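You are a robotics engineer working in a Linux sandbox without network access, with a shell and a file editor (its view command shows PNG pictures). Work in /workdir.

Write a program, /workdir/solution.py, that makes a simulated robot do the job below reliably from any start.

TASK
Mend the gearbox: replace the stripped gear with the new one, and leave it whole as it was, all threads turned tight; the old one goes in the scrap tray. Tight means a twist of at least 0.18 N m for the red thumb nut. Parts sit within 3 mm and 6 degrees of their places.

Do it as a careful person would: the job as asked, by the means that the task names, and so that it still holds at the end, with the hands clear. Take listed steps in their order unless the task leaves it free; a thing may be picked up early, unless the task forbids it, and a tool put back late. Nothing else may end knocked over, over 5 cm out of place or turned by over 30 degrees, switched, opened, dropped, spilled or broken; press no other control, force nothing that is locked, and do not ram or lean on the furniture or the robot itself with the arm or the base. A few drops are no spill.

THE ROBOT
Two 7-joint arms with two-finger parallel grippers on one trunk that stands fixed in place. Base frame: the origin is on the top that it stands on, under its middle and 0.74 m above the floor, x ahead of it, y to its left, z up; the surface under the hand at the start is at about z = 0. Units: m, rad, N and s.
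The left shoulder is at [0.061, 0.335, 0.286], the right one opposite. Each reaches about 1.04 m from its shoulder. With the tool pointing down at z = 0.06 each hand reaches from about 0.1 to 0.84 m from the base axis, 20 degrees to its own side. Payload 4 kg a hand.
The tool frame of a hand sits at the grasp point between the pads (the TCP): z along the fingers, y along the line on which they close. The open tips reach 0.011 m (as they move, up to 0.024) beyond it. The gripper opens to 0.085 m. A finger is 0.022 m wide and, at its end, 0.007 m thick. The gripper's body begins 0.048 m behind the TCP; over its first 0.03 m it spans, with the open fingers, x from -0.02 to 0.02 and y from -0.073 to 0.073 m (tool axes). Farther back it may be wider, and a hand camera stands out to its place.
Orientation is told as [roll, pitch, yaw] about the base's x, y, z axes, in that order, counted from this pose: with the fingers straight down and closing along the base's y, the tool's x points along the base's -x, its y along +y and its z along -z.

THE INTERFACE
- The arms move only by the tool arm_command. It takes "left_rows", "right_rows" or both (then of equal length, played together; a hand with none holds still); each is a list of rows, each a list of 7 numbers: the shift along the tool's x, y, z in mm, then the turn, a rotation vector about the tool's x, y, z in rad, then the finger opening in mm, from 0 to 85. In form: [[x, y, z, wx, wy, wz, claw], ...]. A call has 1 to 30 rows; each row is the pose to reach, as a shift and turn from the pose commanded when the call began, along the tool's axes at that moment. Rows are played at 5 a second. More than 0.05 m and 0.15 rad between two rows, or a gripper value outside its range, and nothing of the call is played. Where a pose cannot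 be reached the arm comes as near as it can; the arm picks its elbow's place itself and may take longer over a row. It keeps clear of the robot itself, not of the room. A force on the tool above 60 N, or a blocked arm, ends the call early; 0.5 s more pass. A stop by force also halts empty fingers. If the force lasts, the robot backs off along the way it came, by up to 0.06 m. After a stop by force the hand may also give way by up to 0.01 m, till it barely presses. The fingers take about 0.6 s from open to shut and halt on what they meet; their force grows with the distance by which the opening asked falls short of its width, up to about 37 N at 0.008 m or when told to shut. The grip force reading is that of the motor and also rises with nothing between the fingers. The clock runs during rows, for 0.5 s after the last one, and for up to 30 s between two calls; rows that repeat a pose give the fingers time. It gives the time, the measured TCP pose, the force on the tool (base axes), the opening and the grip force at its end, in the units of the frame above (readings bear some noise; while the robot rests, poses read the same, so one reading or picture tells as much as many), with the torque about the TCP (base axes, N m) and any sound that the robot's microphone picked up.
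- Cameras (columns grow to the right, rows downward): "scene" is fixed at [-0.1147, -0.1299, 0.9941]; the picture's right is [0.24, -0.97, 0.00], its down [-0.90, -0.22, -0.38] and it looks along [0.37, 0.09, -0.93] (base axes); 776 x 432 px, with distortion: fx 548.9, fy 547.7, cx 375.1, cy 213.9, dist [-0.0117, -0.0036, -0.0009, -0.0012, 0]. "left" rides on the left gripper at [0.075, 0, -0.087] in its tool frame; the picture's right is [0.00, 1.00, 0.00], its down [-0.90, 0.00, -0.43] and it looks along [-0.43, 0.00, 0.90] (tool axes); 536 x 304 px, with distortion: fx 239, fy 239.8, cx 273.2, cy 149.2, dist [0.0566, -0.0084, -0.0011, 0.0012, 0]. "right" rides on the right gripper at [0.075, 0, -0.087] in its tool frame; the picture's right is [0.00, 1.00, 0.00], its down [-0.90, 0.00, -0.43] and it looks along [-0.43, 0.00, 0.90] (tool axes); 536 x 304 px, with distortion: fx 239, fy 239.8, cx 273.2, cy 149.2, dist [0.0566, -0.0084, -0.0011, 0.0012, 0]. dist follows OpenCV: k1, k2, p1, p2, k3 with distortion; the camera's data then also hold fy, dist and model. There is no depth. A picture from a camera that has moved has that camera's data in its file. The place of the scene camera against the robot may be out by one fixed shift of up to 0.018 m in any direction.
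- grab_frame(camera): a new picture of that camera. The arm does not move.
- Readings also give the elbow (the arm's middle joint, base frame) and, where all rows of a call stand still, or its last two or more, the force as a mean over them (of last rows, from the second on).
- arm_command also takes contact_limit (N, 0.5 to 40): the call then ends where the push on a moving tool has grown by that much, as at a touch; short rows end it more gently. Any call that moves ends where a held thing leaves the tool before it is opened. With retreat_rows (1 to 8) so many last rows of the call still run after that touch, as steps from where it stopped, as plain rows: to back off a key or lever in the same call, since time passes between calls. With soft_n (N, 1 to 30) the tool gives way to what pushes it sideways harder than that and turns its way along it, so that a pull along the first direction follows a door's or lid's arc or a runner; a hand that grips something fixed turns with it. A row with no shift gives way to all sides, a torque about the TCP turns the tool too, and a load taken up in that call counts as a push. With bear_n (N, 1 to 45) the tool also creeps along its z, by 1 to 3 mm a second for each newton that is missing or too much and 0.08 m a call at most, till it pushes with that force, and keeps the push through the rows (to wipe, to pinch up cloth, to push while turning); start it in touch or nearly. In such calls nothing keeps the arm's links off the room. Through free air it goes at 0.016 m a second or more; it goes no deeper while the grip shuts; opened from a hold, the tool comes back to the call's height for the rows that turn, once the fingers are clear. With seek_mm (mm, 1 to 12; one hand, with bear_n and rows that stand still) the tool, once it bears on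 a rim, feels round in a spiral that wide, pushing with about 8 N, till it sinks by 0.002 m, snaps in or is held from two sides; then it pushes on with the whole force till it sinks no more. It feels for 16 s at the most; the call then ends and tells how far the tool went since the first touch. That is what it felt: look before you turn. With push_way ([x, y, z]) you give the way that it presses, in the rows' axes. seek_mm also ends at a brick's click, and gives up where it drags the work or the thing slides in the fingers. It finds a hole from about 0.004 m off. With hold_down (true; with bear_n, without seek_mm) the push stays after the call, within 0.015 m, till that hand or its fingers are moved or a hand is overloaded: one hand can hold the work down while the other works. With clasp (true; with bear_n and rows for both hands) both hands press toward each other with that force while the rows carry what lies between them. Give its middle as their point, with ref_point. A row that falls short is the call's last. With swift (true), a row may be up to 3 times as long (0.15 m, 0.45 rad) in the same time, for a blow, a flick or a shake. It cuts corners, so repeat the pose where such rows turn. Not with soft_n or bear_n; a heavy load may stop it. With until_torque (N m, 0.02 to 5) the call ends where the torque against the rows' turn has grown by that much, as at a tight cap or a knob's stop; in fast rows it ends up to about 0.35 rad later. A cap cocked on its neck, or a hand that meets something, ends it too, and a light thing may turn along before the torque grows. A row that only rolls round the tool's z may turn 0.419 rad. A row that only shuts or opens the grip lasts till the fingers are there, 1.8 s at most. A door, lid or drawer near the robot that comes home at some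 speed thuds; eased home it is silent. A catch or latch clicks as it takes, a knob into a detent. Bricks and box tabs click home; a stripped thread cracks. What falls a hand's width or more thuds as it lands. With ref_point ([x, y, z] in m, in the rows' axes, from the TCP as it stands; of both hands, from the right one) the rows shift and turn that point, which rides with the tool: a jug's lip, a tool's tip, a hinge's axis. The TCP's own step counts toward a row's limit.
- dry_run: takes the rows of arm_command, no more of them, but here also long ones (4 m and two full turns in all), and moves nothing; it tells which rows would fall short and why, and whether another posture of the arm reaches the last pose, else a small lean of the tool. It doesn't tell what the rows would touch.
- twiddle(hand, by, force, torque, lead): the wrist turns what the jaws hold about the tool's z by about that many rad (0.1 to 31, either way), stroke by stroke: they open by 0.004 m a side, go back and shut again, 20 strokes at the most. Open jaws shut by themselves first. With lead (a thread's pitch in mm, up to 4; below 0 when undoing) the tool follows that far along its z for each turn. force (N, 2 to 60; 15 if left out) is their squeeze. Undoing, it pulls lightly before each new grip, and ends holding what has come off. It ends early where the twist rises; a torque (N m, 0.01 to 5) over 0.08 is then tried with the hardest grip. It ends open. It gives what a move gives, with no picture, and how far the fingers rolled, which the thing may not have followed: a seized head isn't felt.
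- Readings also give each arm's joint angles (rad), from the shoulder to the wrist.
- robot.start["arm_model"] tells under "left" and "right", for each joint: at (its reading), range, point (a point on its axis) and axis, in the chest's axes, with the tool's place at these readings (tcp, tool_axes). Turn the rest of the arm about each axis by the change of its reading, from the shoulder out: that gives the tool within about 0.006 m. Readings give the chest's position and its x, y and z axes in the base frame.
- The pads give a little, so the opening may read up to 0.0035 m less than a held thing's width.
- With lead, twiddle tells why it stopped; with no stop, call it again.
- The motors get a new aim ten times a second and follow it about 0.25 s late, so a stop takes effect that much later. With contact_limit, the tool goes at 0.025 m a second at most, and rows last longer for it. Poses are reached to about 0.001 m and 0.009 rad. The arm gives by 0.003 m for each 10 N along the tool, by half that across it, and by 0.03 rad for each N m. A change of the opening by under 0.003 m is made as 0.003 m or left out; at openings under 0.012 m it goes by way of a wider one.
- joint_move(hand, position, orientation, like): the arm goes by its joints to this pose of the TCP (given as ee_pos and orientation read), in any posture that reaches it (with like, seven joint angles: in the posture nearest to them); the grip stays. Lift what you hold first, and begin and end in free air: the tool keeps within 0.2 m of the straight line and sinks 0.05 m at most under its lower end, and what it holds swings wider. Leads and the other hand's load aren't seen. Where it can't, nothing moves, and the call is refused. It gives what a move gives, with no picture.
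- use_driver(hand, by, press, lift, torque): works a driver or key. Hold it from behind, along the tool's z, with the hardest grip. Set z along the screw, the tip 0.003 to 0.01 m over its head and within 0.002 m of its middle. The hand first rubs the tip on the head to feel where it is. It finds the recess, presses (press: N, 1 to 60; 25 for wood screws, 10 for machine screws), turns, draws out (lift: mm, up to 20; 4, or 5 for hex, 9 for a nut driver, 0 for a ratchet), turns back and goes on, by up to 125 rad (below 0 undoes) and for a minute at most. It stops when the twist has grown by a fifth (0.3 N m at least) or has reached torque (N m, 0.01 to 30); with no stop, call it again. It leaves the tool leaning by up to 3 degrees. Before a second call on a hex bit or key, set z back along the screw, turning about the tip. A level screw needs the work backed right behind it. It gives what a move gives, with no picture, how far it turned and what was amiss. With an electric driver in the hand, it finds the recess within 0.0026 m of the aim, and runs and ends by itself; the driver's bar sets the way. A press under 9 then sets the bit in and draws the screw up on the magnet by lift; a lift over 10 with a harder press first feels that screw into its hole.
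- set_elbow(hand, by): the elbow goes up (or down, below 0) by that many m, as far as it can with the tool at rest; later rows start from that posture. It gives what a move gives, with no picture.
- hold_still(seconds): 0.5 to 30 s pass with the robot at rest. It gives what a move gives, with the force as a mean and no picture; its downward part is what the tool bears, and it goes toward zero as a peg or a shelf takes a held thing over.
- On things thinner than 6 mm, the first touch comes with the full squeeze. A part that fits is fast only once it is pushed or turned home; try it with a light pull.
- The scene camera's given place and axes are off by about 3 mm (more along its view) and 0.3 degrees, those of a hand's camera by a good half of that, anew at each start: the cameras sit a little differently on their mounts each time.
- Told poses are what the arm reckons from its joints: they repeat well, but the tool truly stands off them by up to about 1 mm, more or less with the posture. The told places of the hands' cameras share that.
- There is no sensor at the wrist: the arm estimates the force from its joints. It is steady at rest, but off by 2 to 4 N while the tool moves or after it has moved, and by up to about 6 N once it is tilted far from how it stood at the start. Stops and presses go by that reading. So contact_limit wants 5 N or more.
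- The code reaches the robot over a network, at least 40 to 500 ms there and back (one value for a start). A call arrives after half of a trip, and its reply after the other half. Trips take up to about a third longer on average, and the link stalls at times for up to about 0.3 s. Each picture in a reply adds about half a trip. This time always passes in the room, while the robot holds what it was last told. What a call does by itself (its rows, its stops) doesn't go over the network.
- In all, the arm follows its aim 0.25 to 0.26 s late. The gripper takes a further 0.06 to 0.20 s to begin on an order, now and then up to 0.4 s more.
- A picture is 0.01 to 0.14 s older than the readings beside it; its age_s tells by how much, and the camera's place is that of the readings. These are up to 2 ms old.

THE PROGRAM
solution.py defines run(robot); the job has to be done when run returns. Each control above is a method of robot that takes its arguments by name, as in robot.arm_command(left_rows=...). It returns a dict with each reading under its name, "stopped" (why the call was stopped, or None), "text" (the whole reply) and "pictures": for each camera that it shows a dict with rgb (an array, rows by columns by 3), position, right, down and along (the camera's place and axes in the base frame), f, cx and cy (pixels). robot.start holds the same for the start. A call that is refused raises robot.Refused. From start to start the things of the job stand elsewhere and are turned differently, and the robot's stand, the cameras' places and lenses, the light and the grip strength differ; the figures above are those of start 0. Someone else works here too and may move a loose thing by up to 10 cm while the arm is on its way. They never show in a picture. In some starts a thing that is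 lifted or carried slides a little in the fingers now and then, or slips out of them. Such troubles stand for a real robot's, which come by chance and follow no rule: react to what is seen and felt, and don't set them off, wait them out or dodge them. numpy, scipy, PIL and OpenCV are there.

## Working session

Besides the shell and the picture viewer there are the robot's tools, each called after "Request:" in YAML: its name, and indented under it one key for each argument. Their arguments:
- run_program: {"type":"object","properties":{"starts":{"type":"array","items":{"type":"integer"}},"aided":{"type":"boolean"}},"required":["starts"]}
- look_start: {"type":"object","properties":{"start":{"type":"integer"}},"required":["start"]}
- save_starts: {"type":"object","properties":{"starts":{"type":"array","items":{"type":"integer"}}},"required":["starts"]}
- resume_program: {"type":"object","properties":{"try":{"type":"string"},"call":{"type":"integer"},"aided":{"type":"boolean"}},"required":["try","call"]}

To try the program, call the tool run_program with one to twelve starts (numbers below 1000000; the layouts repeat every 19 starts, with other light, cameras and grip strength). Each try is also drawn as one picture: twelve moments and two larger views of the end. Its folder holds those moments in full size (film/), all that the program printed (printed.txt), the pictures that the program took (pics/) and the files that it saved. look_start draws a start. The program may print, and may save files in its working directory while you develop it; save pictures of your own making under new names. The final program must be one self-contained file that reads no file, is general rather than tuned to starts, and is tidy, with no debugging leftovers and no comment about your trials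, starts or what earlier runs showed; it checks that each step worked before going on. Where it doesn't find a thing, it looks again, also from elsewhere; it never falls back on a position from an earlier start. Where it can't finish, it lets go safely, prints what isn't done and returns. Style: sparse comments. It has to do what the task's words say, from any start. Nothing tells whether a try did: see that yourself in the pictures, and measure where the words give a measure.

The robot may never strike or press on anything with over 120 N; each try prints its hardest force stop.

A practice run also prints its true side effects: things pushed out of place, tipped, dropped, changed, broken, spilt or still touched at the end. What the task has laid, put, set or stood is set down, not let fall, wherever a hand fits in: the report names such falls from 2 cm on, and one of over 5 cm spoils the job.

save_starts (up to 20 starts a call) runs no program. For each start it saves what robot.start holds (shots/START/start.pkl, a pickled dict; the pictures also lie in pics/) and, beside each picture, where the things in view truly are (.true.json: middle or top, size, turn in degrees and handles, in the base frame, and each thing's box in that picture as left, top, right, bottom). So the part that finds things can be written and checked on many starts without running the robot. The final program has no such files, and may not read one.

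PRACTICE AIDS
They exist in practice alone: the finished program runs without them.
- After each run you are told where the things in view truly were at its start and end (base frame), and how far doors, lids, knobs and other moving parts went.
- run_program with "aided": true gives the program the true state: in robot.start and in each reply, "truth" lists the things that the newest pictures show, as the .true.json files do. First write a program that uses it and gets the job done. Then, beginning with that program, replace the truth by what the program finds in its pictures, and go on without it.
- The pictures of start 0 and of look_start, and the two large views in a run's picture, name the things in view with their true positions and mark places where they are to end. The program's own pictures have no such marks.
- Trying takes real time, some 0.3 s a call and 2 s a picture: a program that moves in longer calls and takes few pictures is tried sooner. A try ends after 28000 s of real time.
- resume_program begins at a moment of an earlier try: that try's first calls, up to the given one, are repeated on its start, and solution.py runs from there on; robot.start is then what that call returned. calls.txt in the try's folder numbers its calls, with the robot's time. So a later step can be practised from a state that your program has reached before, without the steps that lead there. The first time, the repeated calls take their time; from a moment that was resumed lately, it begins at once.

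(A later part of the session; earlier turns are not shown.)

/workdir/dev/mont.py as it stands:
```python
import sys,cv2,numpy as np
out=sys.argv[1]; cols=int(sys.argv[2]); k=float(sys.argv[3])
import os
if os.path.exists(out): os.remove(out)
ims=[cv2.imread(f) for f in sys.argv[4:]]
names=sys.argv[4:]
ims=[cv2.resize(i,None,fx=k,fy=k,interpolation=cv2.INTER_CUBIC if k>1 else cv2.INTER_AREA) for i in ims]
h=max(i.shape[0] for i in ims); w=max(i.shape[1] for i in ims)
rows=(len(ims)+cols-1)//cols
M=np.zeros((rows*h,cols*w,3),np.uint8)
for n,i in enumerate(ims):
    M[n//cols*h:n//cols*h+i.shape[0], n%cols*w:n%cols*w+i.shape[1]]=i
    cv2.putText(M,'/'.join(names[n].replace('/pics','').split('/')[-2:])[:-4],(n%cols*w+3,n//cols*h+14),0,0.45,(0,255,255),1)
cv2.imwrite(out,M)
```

View /workdir/runs/019_start0/film.png

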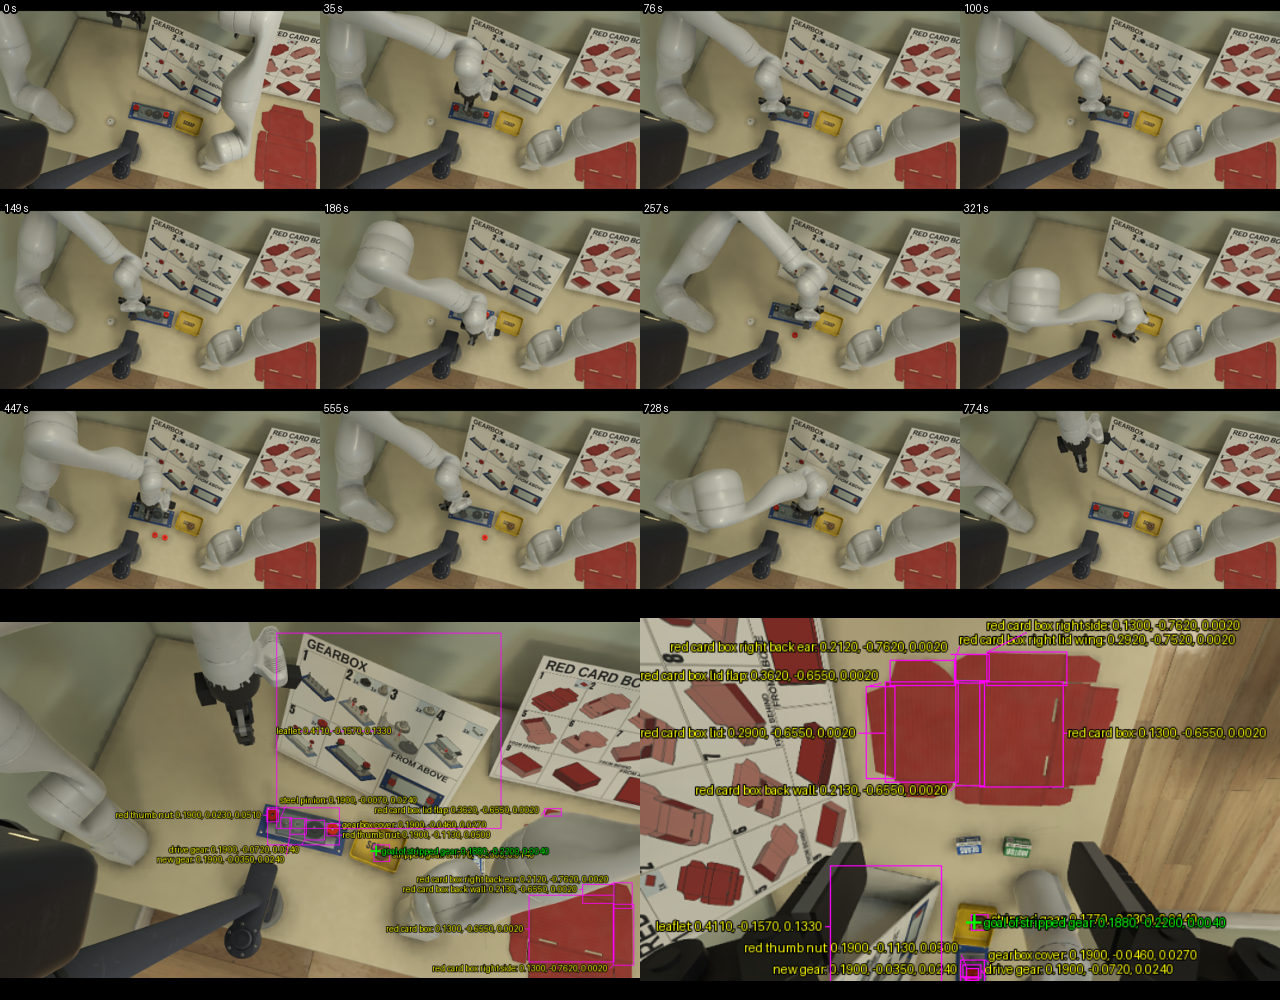

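```bash
cd /workdir; awk -F'[][ ]' '$2>=175' runs/019_start0/log.txt | cut -c1-330 | grep -v "cmd {} " | head -120
```

```text
[176 352] let_go [0.28   0.05   1.8326] 0.0 -> None [('new gea', [0.112, 0.124, 0.01], -161.0, 0), ('gearbox', [0.28, 0.05, 0.016], -75.0, 0), ('red thu', [0.1, -0.084, 0.008], -110.0, 0), ('red thu', [0.099, -0.13, 0.008], -111.0, 0), ('strippe', [0.19, -0.034, 0.024], -90.0, 0)] cpu 0.0
[176 352] put_down [0.28   0.05   1.8326] 0.0 -> None  cpu 0.5
[177 355] travel [ 0.1901 -0.0252  1.5727  0.1     0.    ] top 0.100 elbow [0.101, 0.143, 0.6601]
[178 355] find_pin -> None  cpu 0.7
[180 357] travel [ 0.1901 -0.0347  1.5727  0.0945  0.    ] top 0.100 elbow [0.102, 0.133, 0.6551]
[182 360]   cmd {'contact_limit': 10} [0.1899, -0.0343, 0.0492] 1.576 f [2.2, 0.0, 0.3] tz -0.05 w 0.0275 
[183 361] pick stripped gear 1.5727400185186347 -> None (array([ 0.19  , -0.0347,  1.5734,  0.0494,  0.    ]), 0.016) cpu 0.0
[185 363] tray_place -> [ 0.1883 -0.2217  1.7974]  cpu 0.3
[187 368] travel [ 0.1883 -0.2217  1.7974  0.0955  0.    ] top 0.098 elbow [0.087, 0.0239, 0.573]
[188 368]   fit yellow z 0.0220 [ 0.1777 -0.2292 -0.1377] score 0.70 moved [-10.7  -7.6] []
[189 368] tray_place -> [ 0.1777 -0.2292  1.7764]  cpu 0.0
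[190 370] travel [ 0.1777 -0.2292  1.7764  0.0955  0.    ] top 0.096 elbow [0.0819, 0.02, 0.5701]
[191 370]   fit yellow z 0.0220 [ 0.1883 -0.2199 -1.6967] score 0.68 moved [10.7  9.3] [('scrap t', [0.3, 0.1], 0.011, -98.0, 0)]
[192 370] tray_place -> [ 0.1883 -0.2199  1.7981]  cpu 0.0
[193 372] travel [ 0.1883 -0.2199  1.7981  0.0955  0.    ] top 0.096 elbow [0.0879, 0.0249, 0.574]
[194 372]   fit yellow z 0.0220 [ 0.1772 -0.2292 -3.2756] score 0.71 moved [-11.1  -9.3] []
[195 372] tray_place -> [ 0.1772 -0.2292  1.7756]  cpu 0.0
[196 374] travel [ 0.1772 -0.2292  1.7756  0.0955  0.    ] top 0.096 elbow [0.0779, 0.0188, 0.5689]
[197 374]   fit yellow z 0.0220 [ 0.1883 -0.2203 -4.8413] score 0.67 moved [11.1  8.9] [('scrap t', [0.3, -0.3], 0.011, -98.0, 0)]
[199 378]   cmd {'contact_limit': 6} [0.1774, -0.2296, 0.0403] 1.779 f [2.0, 0.8, 0.7] tz -0.05 w 0.016 stopped in row 7 (left hand): the force on the tool changed by as much as was asked; the commanded pose now lies on the row's line
[202 380] let_go [ 0.1772 -0.2292  1.7756] 0.004 -> None [('new gea', [0.112, 0.124, 0.01], -161.0, 0), ('gearbox', [0.28, 0.05, 0.016], -75.0, 0), ('red thu', [0.1, -0.084, 0.008], -110.0, 0), ('red thu', [0.099, -0.13, 0.008], -111.0, 0), ('strippe', [0.177, -0.23, 0.014], -78.0, 0)] cpu 0.0
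[205 390] travel [ 0.1127  0.12    1.8113  0.0817 -0.13  ] top 0.110 elbow [0.0672, 0.1851, 0.6809]
[206 390]   fit pale z 0.0070 [0.112 0.124 0.   ] score 1.46 moved [0. 1.] [('new gea', [0.0, 0.0], 0.01, -161.0, 0)]
[208 393]   cmd {'contact_limit': 10} [0.1133, 0.1213, 0.0368] 1.806 f [2.2, 0.4, 1.0] tz -0.03 w 0.0282 
[209 394] pick new gear None -> None (array([ 0.1131,  0.1212,  1.8083,  0.0368, -0.13  ]), 0.016) cpu 1.1
[210 394] free_place new gear [ 0.0031  0.     -0.0367] -0.13 -> [ 0.265  -0.07    2.0944]  cpu 0.5
[213 404] travel [ 0.2666 -0.0727  2.0944  0.0487 -0.13  ] top 0.099 elbow [0.1401, 0.047, 0.5871]
[214 405]   cmd {'contact_limit': 6} [0.2669, -0.0724, 0.0369] 2.098 f [0.7, 0.3, 0.6] tz -0.03 w 0.016 stopped in row 6 (left hand): the force on the tool changed by as much as was asked; the commanded pose now lies on the row's line
[217 408] let_go [ 0.265  -0.07    2.0944] 0.0 -> None [('new gea', [0.265, -0.07, 0.01], -144.0, 0), ('gearbox', [0.28, 0.05, 0.016], -75.0, 0), ('red thu', [0.1, -0.084, 0.008], -110.0, 0), ('red thu', [0.099, -0.13, 0.008], -111.0, 0), ('strippe', [0.177, -0.23, 0.014], -78.0, 0)] cpu 0.0
[217 408] put_down [ 0.265  -0.07    2.0944] 0.0 -> None  cpu 0.3
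[219 410] travel [ 0.265  -0.07    2.0394  0.0805  0.    ] top 0.080 elbow [0.1279, 0.0892, 0.6241]
[220 410]   fit pale z 0.0070 [ 0.2652 -0.07    2.0944] score 1.57 moved [0.2 0. ] [('new gea', [0.2, 0.0], 0.01, -144.0, 0)]
[222 413]   cmd {'contact_limit': 10} [0.2656, -0.0701, 0.0354] 2.037 f [0.2, 0.9, 1.6] tz -0.24 w 0.0275 
[223 414] pick new gear None -> None (array([ 0.2654, -0.0702,  2.0375,  0.0355,  0.    ]), 0.0157) cpu 0.3
[225 419] travel [ 0.1901 -0.0347  1.5727  0.0815  0.    ] top 0.081 elbow [0.1058, 0.1239, 0.65]
[226 419]   fit dark z 0.0661 [ 0.1901 -0.0349  1.578 ] score 0.74 moved [0.3 0.3] [('new gea', [0.1, 0.1], 0.056, -170.0, 0)]
[227 420] hold_over [np.float64(0.19007492929293154), np.float64(-0.034736768513454266), np.float64(1.572740018518635)] 0.014 0.026 -> [ 0.1901 -0.035   1.5727  0.0495  0.    ] [ 0.0003  0.     -0.0355] cpu 0.3
[228 422]   cmd {'contact_limit': 8} [0.1903, -0.0352, 0.0497] 1.571 f [0.8, 2.6, 8.2] tz 0.02 w 0.0157 
[228 422] slide_on [ 0.1901 -0.035   1.5727  0.0495  0.    ] 0.011 -> None  cpu 0.0
[231 425] let_go [np.float64(0.19007492929293154), np.float64(-0.034736768513454266), 0] 0.014 -> None [('new gea', [0.19, -0.035, 0.024], -170.0, 0), ('gearbox', [0.28, 0.05, 0.016], -75.0, 0), ('red thu', [0.1, -0.084, 0.008], -110.0, 0), ('red thu', [0.099, -0.13, 0.008], -111.0, 0), ('strippe', [0.177, -0.23, 0.014], -78.0, 
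[233 429] travel [0.28   0.05   1.8326 0.0755 0.    ] top 0.086 elbow [0.1599, 0.154, 0.6549]
[234 429]   fit dark z 0.0310 [0.2803 0.0499 1.8345] score 1.05 moved [ 0.3 -0.1] [('gearbox', [0.3, -0.1], 0.016, -75.0, 0)]
[236 432]   cmd {'contact_limit': 10} [0.2804, 0.0502, 0.0304] 1.834 f [0.8, -0.3, 0.7] tz -0.06 w 0.0701 
[237 434] pick cover None -> None (array([0.2803, 0.0501, 1.834 , 0.0305, 0.    ]), 0.0547) cpu 1.1
[239 439] travel [ 0.1901 -0.0452  1.5727  0.0925  0.    ] top 0.093 elbow [0.104, 0.126, 0.6508]
[240 439]   fit dark z 0.0934 [ 0.1905 -0.0455  1.578 ] score 0.76 moved [-0.   0.4] [('gearbox', [0.5, -0.5], 0.078, -90.0, 0)]
[241 440] hold_over [ 0.1901 -0.0452  1.5727] 0.012 0.044 -> [ 0.1901 -0.0456  1.5727  0.0425  0.    ] [ 0.0004  0.     -0.0305] cpu 0.4
[242 444]   cmd {'contact_limit': 8} [0.1905, -0.0461, 0.0425] 1.578 f [1.9, 0.5, 3.1] tz 0.04 w 0.0547 stopped in row 16 (left hand): the force on the tool changed by as much as was asked; the commanded pose now lies on the row's lin
[242 444] slide_on [ 0.1901 -0.0456  1.5727  0.0425  0.    ] 0.002 -> None  cpu 0.0
[245 447] let_go [ 0.1901 -0.0452  1.5727] 0.012 -> None [('new gea', [0.19, -0.035, 0.024], -170.0, 0), ('gearbox', [0.19, -0.046, 0.028], -90.0, 0), ('red thu', [0.1, -0.084, 0.008], -110.0, 0), ('red thu', [0.099, -0.13, 0.008], -111.0, 0), ('strippe', [0.177, -0.23, 0.014], -78.0, 0)] cpu 0.0
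[247 451] travel [ 0.1    -0.085   1.6657  0.0728  0.    ] top 0.079 elbow [0.0541, 0.096, 0.6349]
[248 451]   fit red z 0.0150 [ 0.1002 -0.085   1.5708] score 0.65 moved [0.2 0. ] [('red thu', [0.2, -1.0], 0.008, -110.0, 0)]
[250 454]   cmd {'contact_limit': 10} [0.1, -0.0848, 0.0274] 1.663 f [1.5, 0.0, 0.5] tz -0.06 w 0.0381 
[251 456] pick first nut None -> None (array([ 0.1001, -0.0848,  1.6633,  0.0277,  0.    ]), 0.0259) cpu 1.6
[253 462] travel [0.19   0.0226 2.7651 0.0908 0.    ] top 0.091 elbow [0.064, 0.143, 0.6631]
[254 462]   fit red z 0.0781 [0.1894 0.0224 2.761 ] score 0.55 moved [-0.4 -0.4] [('red thu', [-0.6, -0.6], 0.071, -47.0, 1)]
[255 463] hold_over [0.19   0.0226 2.7651] 0.048999999999999995 0.008 -> [0.1901 0.0226 2.7651 0.0768 0.    ] [ 0.0002  0.     -0.0278] cpu 0.3
[256 464]   cmd {'contact_limit': 8} [0.1904, 0.023, 0.0767] 2.761 f [1.1, 1.4, 2.9] tz -0.03 w 0.0259 stopped in row 4 (left hand): the force on the tool changed by as much as was asked; the commanded pose now lies on the row's line
[256 464] slide_on [0.1901 0.0226 2.7651 0.0768 0.    ] 0.0018 -> None  cpu 0.0
[257 466]   cmd {'bear_n': 5} [0.1904, 0.023, 0.0767] 2.761 f [0.8, 1.8, 6.4] tz -0.08 w 0.0256 
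[258 470]   cmd {'bear_n': 4} [0.1897, 0.023, 0.0764] 0.365 f [1.2, 0.6, 3.7] tz -0.01 w 0.0256 
[260 472] comes_up -> False  cpu 0.0
[261 473] start_nut first nut [0.19   0.0226] -> 2.396  cpu 1.9
[265 481]   cmd {'until_torque': 0.3} [0.19, 0.023, 0.0755] 0.262 f [1.8, 0.0, -0.3] tz -0.15 w 0.0253 
[269 490]   cmd {'until_torque': 0.3} [0.1903, 0.0233, 0.0757] 0.26 f [1.0, 1.8, 0.3] tz -0.05 w 0.0259 
[273 499]   cmd {'until_torque': 0.3} [0.1903, 0.0231, 0.0752] 0.262 f [0.1, 1.7, -0.2] tz 0.05 w 0.0256 
[277 509]   cmd {'until_torque': 0.3} [0.1898, 0.023, 0.0749] 0.26 f [1.4, 0.9, -0.2] tz -0.19 w 0.0253 
[281 517]   cmd {'until_torque': 0.3} [0.1903, 0.0231, 0.0741] 0.258 f [1.1, 2.8, -0.5] tz -0.04 w 0.0256 
[285 528]   cmd {'until_torque': 0.3} [0.1898, 0.0232, 0.0734] 0.264 f [0.6, 2.0, 0.5] tz -0.03 w 0.0259 
[289 536]   cmd {'until_torque': 0.3} [0.1901, 0.0231, 0.0732] 0.264 f [1.6, -1.1, -0.3] tz -0.02 w 0.0253 
[293 545]   cmd {'until_torque': 0.3} [0.19, 0.0232, 0.0727] 0.256 f [1.0, 0.8, -1.0] tz 0.11 w 0.0256 
[297 556]   cmd {'until_torque': 0.3} [0.1899, 0.0229, 0.0717] 0.75 f [2.1, 0.9, -0.1] tz 0.02 w 0.0259 stopped in row 9 (left hand): the torque grew by the amount asked; the commanded pose is now the measured one
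[301 565]   cmd {'until_torque': 0.3} [0.1889, 0.023, 0.072] 0.255 f [-1.5, 2.3, -0.3] tz -0.08 w 0.0253 
[305 577]   cmd {'until_torque': 0.3} [0.1902, 0.0231, 0.071] 0.463 f [3.4, 4.1, -0.4] tz -0.06 w 0.0256 
[309 590]   cmd {'until_torque': 0.3} [0.1904, 0.0229, 0.0708] 0.459 f [3.6, 0.6, -0.7] tz -0.08 w 0.0256 
[313 599]   cmd {'until_torque': 0.3} [0.1901, 0.023, 0.0705] 2.586 f [2.0, 0.3, -0.7] tz -0.15 w 0.0253 stopped in row 10 (left hand): the torque grew by the amount asked; the commanded pose is now the measured one
[317 604]   cmd {'until_torque': 0.3} [0.1901, 0.023, 0.0705] 3.124 f [1.7, 0.0, -1.0] tz -0.18 w 0.0253 stopped in row 4 (left hand): the torque grew by the amount asked; the commanded pose is now the measured one
[320 607] let_go [np.float64(0.1899633950776235), np.float64(0.022645826416300564), 0] 0.043 -> None [('new gea', [0.19, -0.035, 0.024], -170.0, 0), ('gearbox', [0.19, -0.046, 0.028], -90.0, 0), ('red thu', [0.19, 0.023, 0.051], -46.0, 0), ('red thu', [0.099, -0.13, 0.008], -111.0, 0), ('strippe', [0.177, -0.23, 0.014], -78.0, 0
[321 607] tighten first nut [0.19   0.0226] 2.396 -> None [('new gea', [0.19, -0.035, 0.024], -170.0, 0), ('gearbox', [0.19, -0.046, 0.028], -90.0, 0), ('red thu', [0.19, 0.023, 0.051], -46.0, 0), ('red thu', [0.099, -0.13, 0.008], -111.0, 0), ('strippe', [0.177, -0.23, 0.014], -78.0, 0)] cpu 0.3
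[323 612] travel [ 0.1    -0.13    1.6566  0.0728  0.    ] top 0.094 elbow [-0.0411, 0.0579, 0.5899]
[324 612]   fit red z 0.0150 [ 0.0996 -0.1302  1.5708] score 0.65 moved [-0.4 -0.2] [('red thu', [0.6, -0.2], 0.008, -111.0, 0)]
[326 615]   cmd {'contact_limit': 10} [0.0998, -0.1298, 0.0276] 1.657 f [0.9, 1.3, -0.5] tz 0.15 w 0.0384 
[327 617] pick second nut None -> None (array([ 0.0997, -0.1299,  1.657 ,  0.0278,  0.    ]), 0.0259) cpu 0.6
[329 622] travel [ 0.1902 -0.1131  2.6536  0.0908  0.    ] top 0.091 elbow [0.0069, 0.0502, 0.5959]
[330 622]   fit red z 0.0780 [ 0.1903 -0.1137  2.656 ] score 0.53 moved [-0.3 -0.3] [('red thu', [0.3, -0.7], 0.07, -53.0, 0)]
[331 623] hold_over [ 0.1902 -0.1131  2.6536] 0.048999999999999995 0.008 -> [ 0.1903 -0.1132  2.6536  0.0768  0.    ] [ 0.0001  0.     -0.0278] cpu 0.3
[332 625]   cmd {'contact_limit': 8} [0.1901, -0.1128, 0.077] 2.656 f [1.5, 0.0, 0.2] tz -0.13 w 0.0259 stopped in row 4 (left hand): the force on the tool changed by as much as was asked; the commanded pose now lies on the row's line
[332 625] slide_on [ 0.1903 -0.1132  2.6536  0.0768  0.    ] 0.0018 -> None  cpu 0.0
[333 626]   cmd {'bear_n': 5} [0.1901, -0.1128, 0.077] 2.656 f [1.3, 1.2, 4.4] tz -0.13 w 0.0259 
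[334 631]   cmd {'bear_n': 4} [0.1901, -0.1128, 0.0766] 0.252 f [2.4, 2.6, 5.5] tz 0.01 w 0.0259 
[336 633] comes_up -> False  cpu 0.0
[337 634] start_nut second nut [ 0.1902 -0.1131] -> 2.4016  cpu 1.0
[341 642]   cmd {'until_torque': 0.3} [0.1894, -0.113, 0.0756] 0.146 f [-0.7, 0.2, -1.1] tz 0.01 w 0.0253 
[345 651]   cmd {'until_torque': 0.3} [0.1899, -0.1128, 0.0757] 0.147 f [-0.7, -1.2, -2.3] tz 0.11 w 0.0259 
[349 660]   cmd {'until_torque': 0.3} [0.1899, -0.1128, 0.0748] 0.147 f [-0.4, 0.5, -0.6] tz -0.08 w 0.0259 
[353 669]   cmd {'until_torque': 0.3} [0.1901, -0.1128, 0.0743] 0.147 f [-1.8, -0.6, 0.4] tz -0.04 w 0.0253 
[357 678]   cmd {'until_torque': 0.3} [0.1899, -0.113, 0.0742] 0.146 f [-2.2, -0.4, -1.7] tz 0.0 w 0.0256 
[361 687]   cmd {'until_torque': 0.3} [0.1896, -0.113, 0.0736] 0.145 f [-0.7, 0.1, 0.4] tz -0.12 w 0.0259 
[365 696]   cmd {'until_torque': 0.3} [0.1901, -0.1129, 0.0731] 0.152 f [1.3, -0.2, -0.5] tz 0.1 w 0.0256 
[369 706]   cmd {'until_torque': 0.3} [0.1897, -0.113, 0.0726] 0.297 f [0.1, 0.0, -0.1] tz 0.02 w 0.0253 stopped in row 9 (left hand): the torque grew by the amount asked; the commanded pose is now the measured one
[373 715]   cmd {'until_torque': 0.3} [0.1906, -0.1129, 0.0726] 0.145 f [-1.1, 1.3, 1.3] tz -0.12 w 0.0256 
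[377 725]   cmd {'until_torque': 0.3} [0.1891, -0.1129, 0.0717] 0.148 f [-1.5, 0.4, 0.3] tz -0.03 w 0.0253 
[381 737]   cmd {'until_torque': 0.3} [0.1894, -0.1133, 0.0709] 0.349 f [-1.3, -0.4, -0.4] tz 0.04 w 0.0256 
[385 752]   cmd {'until_torque': 0.3} [0.1901, -0.113, 0.0711] 0.356 f [-2.7, -1.2, -1.0] tz -0.12 w 0.0253 
[389 760]   cmd {'until_torque': 0.3} [0.1909, -0.1132, 0.0708] 2.838 f [2.5, 0.7, -0.2] tz -0.19 w 0.0253 stopped in row 5 (left hand): the torque grew by the amount asked; the commanded pose is now the measured one
[393 766]   cmd {'until_torque': 0.3} [0.19, -0.1128, 0.0711] 2.587 f [1.9, 0.6, -0.5] tz -0.14 w 0.0256 stopped in row 8 (left hand): the torque grew by the amount asked; the commanded pose is now the measured one
[396 768] let_go [np.float64(0.1902272810087371), np.float64(-0.11311932377487766), 0] 0.043 -> None [('new gea', [0.19, -0.035, 0.024], -170.0, 0), ('gearbox', [0.19, -0.046, 0.027], -90.0, 0), ('red thu', [0.19, 0.023, 0.051], -46.0, 0), ('red thu', [0.19, -0.113, 0.05], -73.0, 0), ('strippe', [0.177, -0.23, 0.014], -78.0, 0)]
[397 768] tighten second nut [ 0.1902 -0.1131] 2.4016 -> None [('new gea', [0.19, -0.035, 0.024], -170.0, 0), ('gearbox', [0.19, -0.046, 0.027], -90.0, 0), ('red thu', [0.19, 0.023, 0.051], -46.0, 0), ('red thu', [0.19, -0.113, 0.05], -73.0, 0), ('strippe', [0.177, -0.23, 0.014], -78.0, 0)] cpu 0.3
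```

```bash
cd /workdir && grep -l twiddle dev/*.py; grep -n "twiddle" dev/e*.py dev/base.py | cut -c1-200 | head -20; grep -il "twiddle\|fingers rolled\|strokes" runs/*/printed.txt | head; for f in $(grep -il "rolled\|stroke" runs/*/printed.txt | head -4); do echo == $f; grep -i "rolled\|stroke" $f | cut -c1-330 | head -6; done
```

```text
dev/e3.py
dev/e4.py
dev/e7.py
dev/e8.py
dev/e3.py:7:        L.take(robot.twiddle(hand='left', by=-6.28, force=30, lead=-1.0)); L.show('tw'); print(L.q); d=L.pic(); print([ (t['centre'],t['yaw']) for t in d['truth'] if 'nut' in t['name']][0]
dev/e4.py:14:        L.take(robot.twiddle(hand='left', by=-31, force=30, lead=-1.0)); L.show('tw'); print(L.q)
dev/e7.py:16:        L.take(robot.twiddle(hand='left', by=31, force=20, lead=1.0, torque=0.3)); L.show('tw'); tr(L.pic(),'nut')
dev/e8.py:13:    L.take(robot.twiddle(hand='left', by=1.5, force=20, lead=1.0, torque=0.35)); L.show('tw'); print(ny())
dev/e8.py:16:    L.take(robot.twiddle(hand='left', by=1.5, force=20, lead=1.0, torque=0.35)); L.show('tw'); print(ny())
runs/005_start0/printed.txt
runs/006_start0/printed.txt
runs/007_start0/printed.txt
runs/010_start0/printed.txt
runs/011_start0/printed.txt
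== runs/005_start0/printed.txt
tw t 29.2 p [0.1902 0.0249 0.0599] o [-0.005 -0.005  1.649] f [ 2.   2.8 -1.2] tz -0.08 w 0.04 g 0.1 fingers rolled: -0.087 | strokes: 2 | stopped: it turns too hard, or the strokes slip, at about 1.52 N m
tw t 42.0 p [0.1901 0.0256 0.06  ] o [-0.007 -0.007  1.683] f [ 3.5  2.9 -0.5] tz -0.05 w 0.0403 g 0.2 fingers rolled: -0.105 | strokes: 2 | stopped: it turns too hard, or the strokes slip, at about 1.34 N m
tw t 83.1 p [0.1758 0.0513 0.06  ] o [-0.005 -0.004  1.351] f [ 1.8 -0.8  0.6] tz 0.06 w 0.0 g 29.9 fingers rolled: -0.733 | strokes: 2 | stopped: the grip shut on nothing
tw t 85.7 p [0.1758 0.0514 0.06  ] o [-0.005 -0.004  1.351] f [ 1.8 -0.7  0.6] tz 0.05 w 0.0 g 30.6 fingers rolled: 0.0 | strokes: 0 | stopped: the jaws are shut, and hold nothing
== runs/006_start0/printed.txt
tw t 49.9 p [0.1901 0.0233 0.0708] o [ 0.    0.   -1.59] f [ 2.1  0.4 -0.1] tz -0.07 w 0.0387 g 0.0 fingers rolled: -6.283 | strokes: 4
tw t 87.0 p [0.1902 0.0235 0.0721] o [-0.002  0.003 -1.59 ] f [ 0.3  0.4 -0.4] tz -0.13 w 0.0387 g 0.0 fingers rolled: -6.283 | strokes: 3
tw t 124.2 p [0.1904 0.0232 0.0736] o [-0.012  0.002 -1.592] f [ 1.  -0.2  0.5] tz -0.14 w 0.0387 g 0.0 fingers rolled: -6.283 | strokes: 3
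tw t 162.0 p [0.1906 0.0228 0.075 ] o [-0.014  0.    -1.597] f [ 1.   1.1 -0.3] tz -0.14 w 0.0387 g 0.0 fingers rolled: -6.283 | strokes: 3
tw t 199.4 p [0.1904 0.0232 0.076 ] o [-0.014 -0.005 -1.606] f [1.7 0.3 0. ] tz -0.05 w 0.0387 g 0.0 fingers rolled: -6.283 | strokes: 3
tw t 235.0 p [0.1906 0.023  0.0819] o [-0.016 -0.009 -1.607] f [ 0.7  0.7 -0.6] tz -0.04 w 0.0259 g 36.9 fingers rolled: -6.283 | strokes: 3 | stopped: it has come off its thread and is still held
== runs/007_start0/printed.txt
tw t 322.5 p [ 0.1899 -0.1128  0.0732] o [ 0.009 -0.004 -1.044] f [2.  0.7 0. ] tz -0.1 w 0.0387 g 0.2 fingers rolled: -13.107 | strokes: 6
tw t 391.9 p [ 0.1901 -0.1128  0.075 ] o [ 0.     0.002 -1.038] f [1.4 1.3 0.2] tz -0.06 w 0.0387 g 0.0 fingers rolled: -12.566 | strokes: 5
tw t 459.0 p [ 0.1901 -0.1133  0.0829] o [-0.009 -0.007 -1.042] f [ 1.3 -0.2 -1.4] tz -0.08 w 0.0259 g 36.9 fingers rolled: -12.566 | strokes: 5 | stopped: it has come off its thread and is still held
== runs/010_start0/printed.txt
tw t 673.2 p [0.1902 0.0239 0.0748] o [ 0.005  0.007 -2.126] f [ 1.5  0.2 -1. ] tz -0.01 w 0.0387 g 0.1 fingers rolled: 14.661 | strokes: 6
tw t 745.3 p [0.1899 0.0232 0.072 ] o [ 0.003 -0.003 -1.951] f [ 1.1 -0.3 -0.1] tz -0.08 w 0.0387 g 0.1 fingers rolled: 15.533 | strokes: 6
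tw t 784.9 p [0.1899 0.0234 0.0711] o [-0.005 -0.004 -0.794] f [ 1.5 -0.6 -0.1] tz -0.18 w 0.0384 g 0.0 fingers rolled: 5.62 | strokes: 4 | stopped: the twist at the wrist rose to the torque asked for
```

```bash
cd /workdir && cat dev/e8.py; for r in 010 011; do echo == $r; cut -c1-260 runs/${r}_start0/printed.txt | tail -32; done; ls runs/0{12,13,14,15}* -d
```

```text
def run(robot):
    L = Arm(robot, 'left'); L.claw=38
    print(L.q, L.d['left_elbow'])
    def ny():
        return [t['yaw'] for t in L.pic()['truth'] if 'nut' in t['name']][0]
    L.go([0.19,0.023,0.0705], down(1.571)); L.go([0.19,0.023,0.0705], down(1.571)); L.claw=15; L.go(L.p); L.show(); print(L.q, L.d['left_elbow'])
    def ramp(s,n):
        out=[]
        for i in range(n):
            L.cmd([[0,0,0,0,0,s,15]]); out.append((round(float(R2ori(L.R)[2]),3), float(L.tq[2]), extra(L.d)))
        print(out, ny())
    ramp(-0.012,8); ramp(-0.1,3)
    L.take(robot.twiddle(hand='left', by=1.5, force=20, lead=1.0, torque=0.35)); L.show('tw'); print(ny())
    L.claw=15; L.go(L.p); L.show()
    ramp(-0.012,8); ramp(-0.1,3)
    L.take(robot.twiddle(hand='left', by=1.5, force=20, lead=1.0, torque=0.35)); L.show('tw'); print(ny())
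    L.claw=15; L.go(L.p); L.show()
    ramp(0.012,10); ramp(0.05,4)
    L.claw=36; L.go(L.p); L.go([0.19,0.023,0.0705], down(-0.5)); L.show(); print(L.q, L.d['left_elbow'])
    for k in range(2):
        L.cmd([[0,0,0,0,0,0,15]]+[[0,0,-0.4*i/6.283,0,0,-0.4*i,15] for i in range(1,11)]); L.show('stroke'); print(L.q, L.d['left_elbow'], ny())
        L.cmd([[0,0,0,0,0,0,36]]+[[0,0,0,0,0,0.4*i,36] for i in range(1,11)]); L.show('back'); print(L.q, L.d['left_elbow'], ny())
== 010
 t 588.2 p [ 0.1901 -0.0447  0.084 ] o [-0.002 -0.002  1.578] f [ 1.3  1.3 -0.2] tz -0.08 w 0.055 g 36.8 
 t 590.1 p [ 0.1904 -0.0451  0.0604] o [-0.002  0.     1.571] f [ 2.1 -1.  -0.6] tz -0.03 w 0.055 g 36.7 
 t 591.2 p [ 0.1915 -0.0448  0.0601] o [-0.002  0.     1.571] f [ 0.9 -1.1  0. ] tz -0.1 w 0.055 g 36.4 
cover t 593.6 p [ 0.1907 -0.0444  0.0431] o [-0.002  0.     1.569] f [ 1.5  0.6 -0.4] tz -0.11 w 0.0547 g 36.7 stopped in row 8 (left hand): the force on the tool changed by as much as was asked; the commanded pose now lies on the row's line, as far along as t
   T [('gearbox ', [0.191, -0.046, 0.028], -90.0, 0)]
   T [('gearbox ', [0.19, -0.045, 0.028], -90.0, 0)]
 t 605.1 p [0.1903 0.0225 0.0901] o [-0.002  0.     1.564] f [ 0.2 -0.2 -0.4] tz -0.04 w 0.0259 g 36.9 
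   T [('red thum', [0.19, 0.023, 0.07], 92.0, 0), ('red thum', [0.33, 0.1, 0.008], 89.0, 0)]
nut t 607.8 p [0.1904 0.0225 0.0765] o [0.002 0.002 1.575] f [ 1.4 -0.4  0.5] tz -0.02 w 0.0259 g 36.4 stopped in row 9 (left hand): the force on the tool changed by as much as was asked; the commanded pose now lies on the row's line, as far along as the tool 
   T [('red thum', [0.19, 0.023, 0.056], 92.0, 0), ('red thum', [0.33, 0.1, 0.008], 89.0, 0)]
bear t 609.2 p [0.1904 0.0226 0.0765] o [0.002 0.004 1.575] f [ 2.  -2.   2.9] tz -0.04 w 0.0259 g 35.7 
   T [('red thum', [0.19, 0.023, 0.056], 92.0, 0), ('red thum', [0.33, 0.1, 0.008], 89.0, 0)]
turn t 612.5 p [0.1899 0.023  0.0762] o [ 0.003  0.003 -0.028] f [0.6 0.2 6.7] tz 0.01 w 0.0259 g 36.1 
   T [('red thum', [0.19, 0.023, 0.056], 0.0, 0), ('red thum', [0.33, 0.1, 0.008], 89.0, 0)]
tw t 673.2 p [0.1902 0.0239 0.0748] o [ 0.005  0.007 -2.126] f [ 1.5  0.2 -1. ] tz -0.01 w 0.0387 g 0.1 fingers rolled: 14.661 | strokes: 6
   T [('red thum', [0.19, 0.023, 0.054], -117.0, 0), ('red thum', [0.33, 0.1, 0.008], 89.0, 0)]
tw t 745.3 p [0.1899 0.0232 0.072 ] o [ 0.003 -0.003 -1.951] f [ 1.1 -0.3 -0.1] tz -0.08 w 0.0387 g 0.1 fingers rolled: 15.533 | strokes: 6
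   T [('red thum', [0.19, 0.023, 0.051], 75.0, 0), ('red thum', [0.33, 0.1, 0.008], 89.0, 0)]
tw t 784.9 p [0.1899 0.0234 0.0711] o [-0.005 -0.004 -0.794] f [ 1.5 -0.6 -0.1] tz -0.18 w 0.0384 g 0.0 fingers rolled: 5.62 | strokes: 4 | stopped: the twist at the wrist rose to the torque asked for
   T [('red thum', [0.19, 0.023, 0.051], 90.0, 0), ('red thum', [0.33, 0.1, 0.008], 89.0, 0)]
== 011
[ 0.471  0.728 -1.004  2.183  0.946  0.759  1.813] [0.309, 0.2118, 0.6041]
 t 791.1 p [0.1898 0.0232 0.0706] o [-0.006  0.002  1.567] f [ 2.4 -0.6 -0.7] tz 0.02 w 0.0259 g 35.4 
[ 0.89   0.508 -0.37   2.194  0.386  0.499  0.014] [0.1921, 0.176, 0.655]
[(1.572, -0.18, ''), (1.58, -0.23, ''), (1.595, -0.28, ''), (1.604, -0.3, ''), (1.621, -0.34, ''), (1.63, -0.33, ''), (1.647, -0.29, ''), (1.66, -0.02, '')] 90.0
[(1.763, 0.07, ''), (1.854, -0.39, ''), (1.953, -0.27, '')] 95.0
tw t 814.6 p [0.1901 0.0236 0.069 ] o [ 0.003 -0.001  1.794] f [ 2.5 -0.9 -0.1] tz -0.04 w 0.0381 g 0.0 fingers rolled: 0.035 | strokes: 2 | stopped: the twist at the wrist rose to the torque asked for
88.0
 t 816.0 p [0.1901 0.0236 0.069 ] o [ 0.003 -0.001  1.794] f [ 2.4 -0.4  1.2] tz -0.08 w 0.0253 g 33.3 
[(1.798, -0.16, ''), (1.81, -0.23, ''), (1.822, -0.14, ''), (1.838, -0.19, ''), (1.845, -0.14, ''), (1.857, -0.2, ''), (1.869, -0.1, ''), (1.883, -0.16, '')] 91.0
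[(1.984, -0.28, ''), (2.082, -0.15, ''), (2.185, 0.01, '')] 108.0
tw t 844.9 p [0.1902 0.0238 0.0668] o [-0.002  0.003  1.107] f [ 0.8 -0.5 -0.7] tz 0.04 w 0.0381 g 0.0 fingers rolled: 1.501 | strokes: 3
84.0
 t 846.2 p [0.1903 0.0237 0.0669] o [-0.002  0.003  1.107] f [ 0.9 -0.5 -0.4] tz 0.01 w 0.0256 g 33.2 
[(1.107, 0.34, ''), (1.091, 0.1, ''), (1.079, 0.2, ''), (1.066, 0.22, ''), (1.056, 0.25, ''), (1.045, 0.19, ''), (1.033, 0.12, ''), (1.023, 0.24, ''), (1.007, 0.24, ''), (0.998, 0.28, '')] 78.0
[(0.948, 0.39, ''), (0.892, 0.03, ''), (0.84, 0.04, ''), (0.791, 0.18, '')] 78.0
 t 862.1 p [0.19   0.0237 0.0703] o [ 0.     0.    -0.503] f [ 1.4 -0.6 -1.6] tz -0.05 w 0.0365 g 0.0 
[ 0.511  0.695 -0.937  2.18   0.897  0.721  1.571] [0.295, 0.2071, 0.6119]
stroke t 866.0 p [0.1899 0.0232 0.0686] o [ 0.004  0.    -2.779] f [ 3.1  0.4 -1.2] tz 0.0 w 0.0253 g 35.3 
[ 1.77   0.588  0.834  2.227 -0.764  0.635 -0.735] [0.0202, 0.096, 0.6329] -117.0
back t 870.4 p [0.1902 0.0225 0.071 ] o [ 0.    -0.004 -0.501] f [ 1.3  1.6 -1. ] tz -0.04 w 0.0358 g 0.0 
[ 0.438  0.784 -1.089  2.176  1.011  0.834  1.452] [0.3289, 0.214, 0.5878] -117.0
stroke t 874.7 p [0.1901 0.023  0.0716] o [ 0.005 -0.003 -2.777] f [ 1.5 -0.5 -1.5] tz 0.02 w 0.0259 g 36.3 
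[ 1.702  0.548  0.737  2.224 -0.679  0.599 -0.822] [0.0382, 0.1079, 0.6431] 112.0
back t 878.9 p [0.1901 0.0226 0.0718] o [-0.005 -0.002 -0.503] f [ 1.3 -0.8 -0.5] tz -0.02 w 0.0355 g 0.0 
[ 0.412  0.815 -1.138  2.176  1.04   0.869  1.426] [0.3411, 0.218, 0.5789] 111.0
runs/012_start0
runs/013_start0
runs/014_start0
runs/015_start0
```

```bash
cd /workdir && cat dev/e9.py | head -40; for r in 012 013; do echo == $r; cut -c1-300 runs/${r}_start0/printed.txt | tail -24; done
```

```text
def run(robot):
    L = Arm(robot, 'left'); L.claw=36
    def ny():
        return [int(t['yaw']) for t in L.pic()['truth'] if 'nut' in t['name']][0]
    P=[0.19,0.023,0.071]
    L.go(P, down(2.0)); L.go(P, down(3.5)); L.go(P, down(3.5))
    L.cmd([[0,0,0,0,0,0,0]]+[[0,0,0.4*i/6.283,0,0,0.4*i,0] for i in range(1,11)]); 
    L.cmd([[0,0,0,0,0,0,36]]+[[0,0,0,0,0,-0.4*i,36] for i in range(1,9)]); L.go([0.19,0.023,0.0702], down(2.7));  L.go([0.19,0.023,0.0702], down(2.7))
    L.cmd([[0,0,0,0,0,0,0]]+[[0,0,0,0,0,0.3*i,0] for i in range(1,6)]); print(ny()); L.show()
    for rep in range(2):
        out=[]
        for i in range(22):
            L.cmd([[0,0,0,0,0,0.03,0],[0,0,0,0,0,0.06,0]]); out.append('%d/%d:%.2f/%.1f%s'%(np.degrees(R2ori(L.R)[2]), ny(), L.tq[2], L.w*1000, extra(L.d)))
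        print(' '.join(out))
        L.cmd([[0,0,0,0,0,0,36]]); print('open', L.tq[2])
        L.cmd([[0,0,0,0,0,0,0]]+[[0,0,0,0,0,-0.2*i,0] for i in range(1,9)]); print(ny())
        L.cmd([[0,0,0,0,0,0,36]]); L.go([0.19,0.023,0.0702], down(2.0)); L.cmd([[0,0,0,0,0,0,0]])
    for tq in (0.15,0.25,0.35,0.45,0.6):
        L.cmd([[0,0,0,0,0,0,36]]); L.go([0.19,0.023,0.0702], down(2.6))
        L.cmd([[0,0,0,0,0,0,0]]); L.cmd([[0,0,0,0,0,0.06*i,0] for i in range(1,31)], until_torque=tq); L.show(tq); print(ny())
== 012
155
 t 899.5 p [0.1902 0.023  0.0702] o [0.003 0.009 1.197] f [ 1.7 -1.7 -0.7] tz -0.28 w 0.0259 g 36.7 
65/152:-0.12/25.9 61/149:-0.04/25.9 58/145:0.00/25.9 55/142:0.00/25.9 51/138:-0.01/25.9 48/135:-0.06/25.9 44/131:-0.06/25.9 40/128:-0.17/25.9 37/124:-0.13/25.9 34/121:-0.05/25.9 30/117:0.06/25.9 27/114:-0.02/25.9 24/111:0.05/25.9 20/107:0.02/25.9 17/104:0.22/25.9 13/101:0.21/25.9 10/98:0.26/25.9 7/9
open 0.01
-172
111/-176:-0.18/25.3 107/-179:-0.08/25.3 104/177:-0.17/25.3 100/174:-0.11/25.3 97/171:-0.20/25.3 93/167:-0.17/25.3 90/164:-0.05/25.3 87/160:0.13/25.3 83/157:0.05/25.3 80/154:0.02/25.3 76/150:-0.13/25.3 73/147:-0.10/25.3 69/143:-0.23/25.3 66/140:-0.23/25.3 62/136:-0.02/25.3 59/133:-0.01/25.3 56/130:0.
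open -0.07
-155
0.15 t 977.7 p [0.19   0.0225 0.0707] o [ 0.002 -0.005  2.223] f [ 0.6  1.  -0.4] tz -0.09 w 0.0259 g 36.9 stopped in row 7 (left hand): the torque grew by the amount asked; the commanded pose is now the measured one
-177
0.25 t 989.1 p [0.1901 0.0231 0.0704] o [-0.    -0.003  0.86 ] f [ 3.1  0.3 -1. ] tz -0.16 w 0.0253 g 36.9 stopped in row 30 (left hand): the torque grew by the amount asked; the commanded pose is now the measured one
94
0.35 t 998.0 p [0.1902 0.0227 0.0705] o [-0.003  0.     2.108] f [ 0.8  0.3 -0.9] tz 0.24 w 0.0256 g 36.9 stopped in row 9 (left hand): the torque grew by the amount asked; the commanded pose is now the measured one
85
0.45 t 1009.2 p [0.1902 0.0232 0.0703] o [-0.002 -0.003  0.803] f [ 1.4  0.9 -0.4] tz 0.12 w 0.0256 g 36.6 
83
0.6 t 1021.5 p [0.1898 0.023  0.0697] o [-0.002  0.002  0.803] f [ 1.9 -0.7 -1.4] tz 0.07 w 0.0256 g 36.8 
82
== 013
0 0 [ 0.1896 -0.0338  0.0769] [ 0.1901 -0.0349  0.052 ] [-0.1 -1.7  1.5] False [([0.19, -0.034, 0.027], 1)]
[0.07, 0.07, 0.07, 0.07, 0.07, 0.07, 0.08, 0.07, 0.07, 0.07]
[0.06, 0.06, 0.06, 0.06, 0.05, 0.05]
time_s: 670.6
left_ee_pos: [0.1902, -0.0348, 0.0767]
left_orientation: [0.0, -0.005, 1.569]
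left_contact_force: [1.5, 0.2, -0.8]
left_mean force: [1.47, 0.18, -0.82]
left_ft_torque: [-0.06, 0.1, 0.05]
left_gripper_width: 0.0147
left_grip_force: 30.3
left_joint angles: [0.705, 0.681, -0.759, 1.998, 0.695, 0.745, -0.321]
left_elbow: [0.264, 0.1659, 0.6161]
right_ee_pos: [0.2004, -0.7486, 0.372]
right_orientation: [-0.004, 0.002, 0.003]
right_contact_force: [0.2, -0.3, 0.6]
right_mean force: [0.17, -0.28, 0.55]
right_ft_torque: [-0.07, 0.23, -0.04]
right_gripper_width: 0.0301
right_grip_force: 0.1
right_joint angles: [-0.604, 0.403, 1.023, 1.307, -0.34, 1.609, -1.566]
right_elbow: [0.1951, -0.4339, 0.6711]
chest position: [0.0, 0.0001, 0.2858]
chest axes: [[1.0, 0.0, 0.0], [0.0, 1.0, 0.0], [0.0, 0.0, 1.0]]
```

```bash
cd /workdir && sed -n '3p;6p' runs/012_start0/printed.txt | fold -w 220; cat dev/e10.py 2>/dev/null | head -30
```

```text
65/152:-0.12/25.9 61/149:-0.04/25.9 58/145:0.00/25.9 55/142:0.00/25.9 51/138:-0.01/25.9 48/135:-0.06/25.9 44/131:-0.06/25.9 40/128:-0.17/25.9 37/124:-0.13/25.9 34/121:-0.05/25.9 30/117:0.06/25.9 27/114:-0.02/25.9 24/111:
0.05/25.9 20/107:0.02/25.9 17/104:0.22/25.9 13/101:0.21/25.9 10/98:0.26/25.9 7/96:0.46/25.9 3/96:0.30/25.9 0/96:0.08/25.6 -3/96:0.03/25.6 -6/96:0.16/25.3
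111/-176:-0.18/25.3 107/-179:-0.08/25.3 104/177:-0.17/25.3 100/174:-0.11/25.3 97/171:-0.20/25.3 93/167:-0.17/25.3 90/164:-0.05/25.3 87/160:0.13/25.3 83/157:0.05/25.3 80/154:0.02/25.3 76/150:-0.13/25.3 73/147:-0.10/25.3 6
9/143:-0.23/25.3 66/140:-0.23/25.3 62/136:-0.02/25.3 59/133:-0.01/25.3 56/130:0.08/25.3 52/127:0.21/25.3 49/123:-0.06/25.3 46/120:-0.10/25.3 42/116:-0.06/25.3 39/113:-0.09/25.3
def run(robot):
    L = Arm(robot, 'left'); L.claw=5
    Y=down(1.571)
    for dx,dy in [(0,0),(1,0),(-1,0),(0,1),(0,-1),(2,0),(-2,0),(0,2),(0,-2),(3,0),(-3,0),(0,3),(0,-3),(0,0)]:
        P=np.array([0.19+dx/1000,-0.034+dy/1000,0.077])
        L.go(P,Y); L.go(P,Y); p0=L.p.copy()
        L.go([*P[:2],0.052], Y, step=0.003, contact_limit=8)
        t=[(t['centre'],t['tilt']) for t in L.pic()['truth'] if 'new' in t['name']]
        print(dx,dy,p0,L.p,L.f,bool(L.d['stopped']),t)
        L.go([*L.p[:2],0.077],Y,step=0.006)
    print([L.take(robot.hold_still(seconds=0.5))['left_ft_torque'][2] for i in range(10)])
    print([L.take(robot.hold_still(seconds=2))['left_ft_torque'][2] for i in range(6)])
    print(L.d['text'])
```

```bash
cd /workdir && ls runs/019_start0/pics | grep png | tr '\n' ' '; grep -n "grab" runs/019_start0/calls.txt | sed -n 10,22p | cut -c1-100
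```

```text
000_left.png 000_right.png 000_scene.png 010_left.png 012_left.png 015_left.png 018_left.png 020_left.png 022_left.png 025_left.png 027_left.png 030_left.png 117_left.png 197_left.png 211_left.png 213_left.png 224_left.png 227_left.png 230_left.png 233_left.png 239_left.png 243_left.png 255_left.png 258_left.png 264_left.png 270_left.png 273_left.png 279_left.png 285_left.png 288_left.png 294_left.png 365_left.png 366_left.png 369_left.png 376_left.png 446_left.png 447_left.png 93:93 186.5 s grab_frame
163:163 328.1 s grab_frame
176:176 351.9 s grab_frame
178:178 355.3 s grab_frame
188:188 368.3 s grab_frame
191:191 370.2 s grab_frame
194:194 372.0 s grab_frame
197:197 373.8 s grab_frame
202:202 379.9 s grab_frame
206:206 389.9 s grab_frame
217:217 408.0 s grab_frame
220:220 410.0 s grab_frame
226:226 418.7 s grab_frame
```

```bash
cd /workdir && P=runs/019_start0/pics; python3 dev/mont.py pics/t.png 2 1.2 $P/213_left.png $P/224_left.png $P/227_left.png $P/239_left.png $P/264_left.png $P/447_left.png
```

```text
(no output)
```

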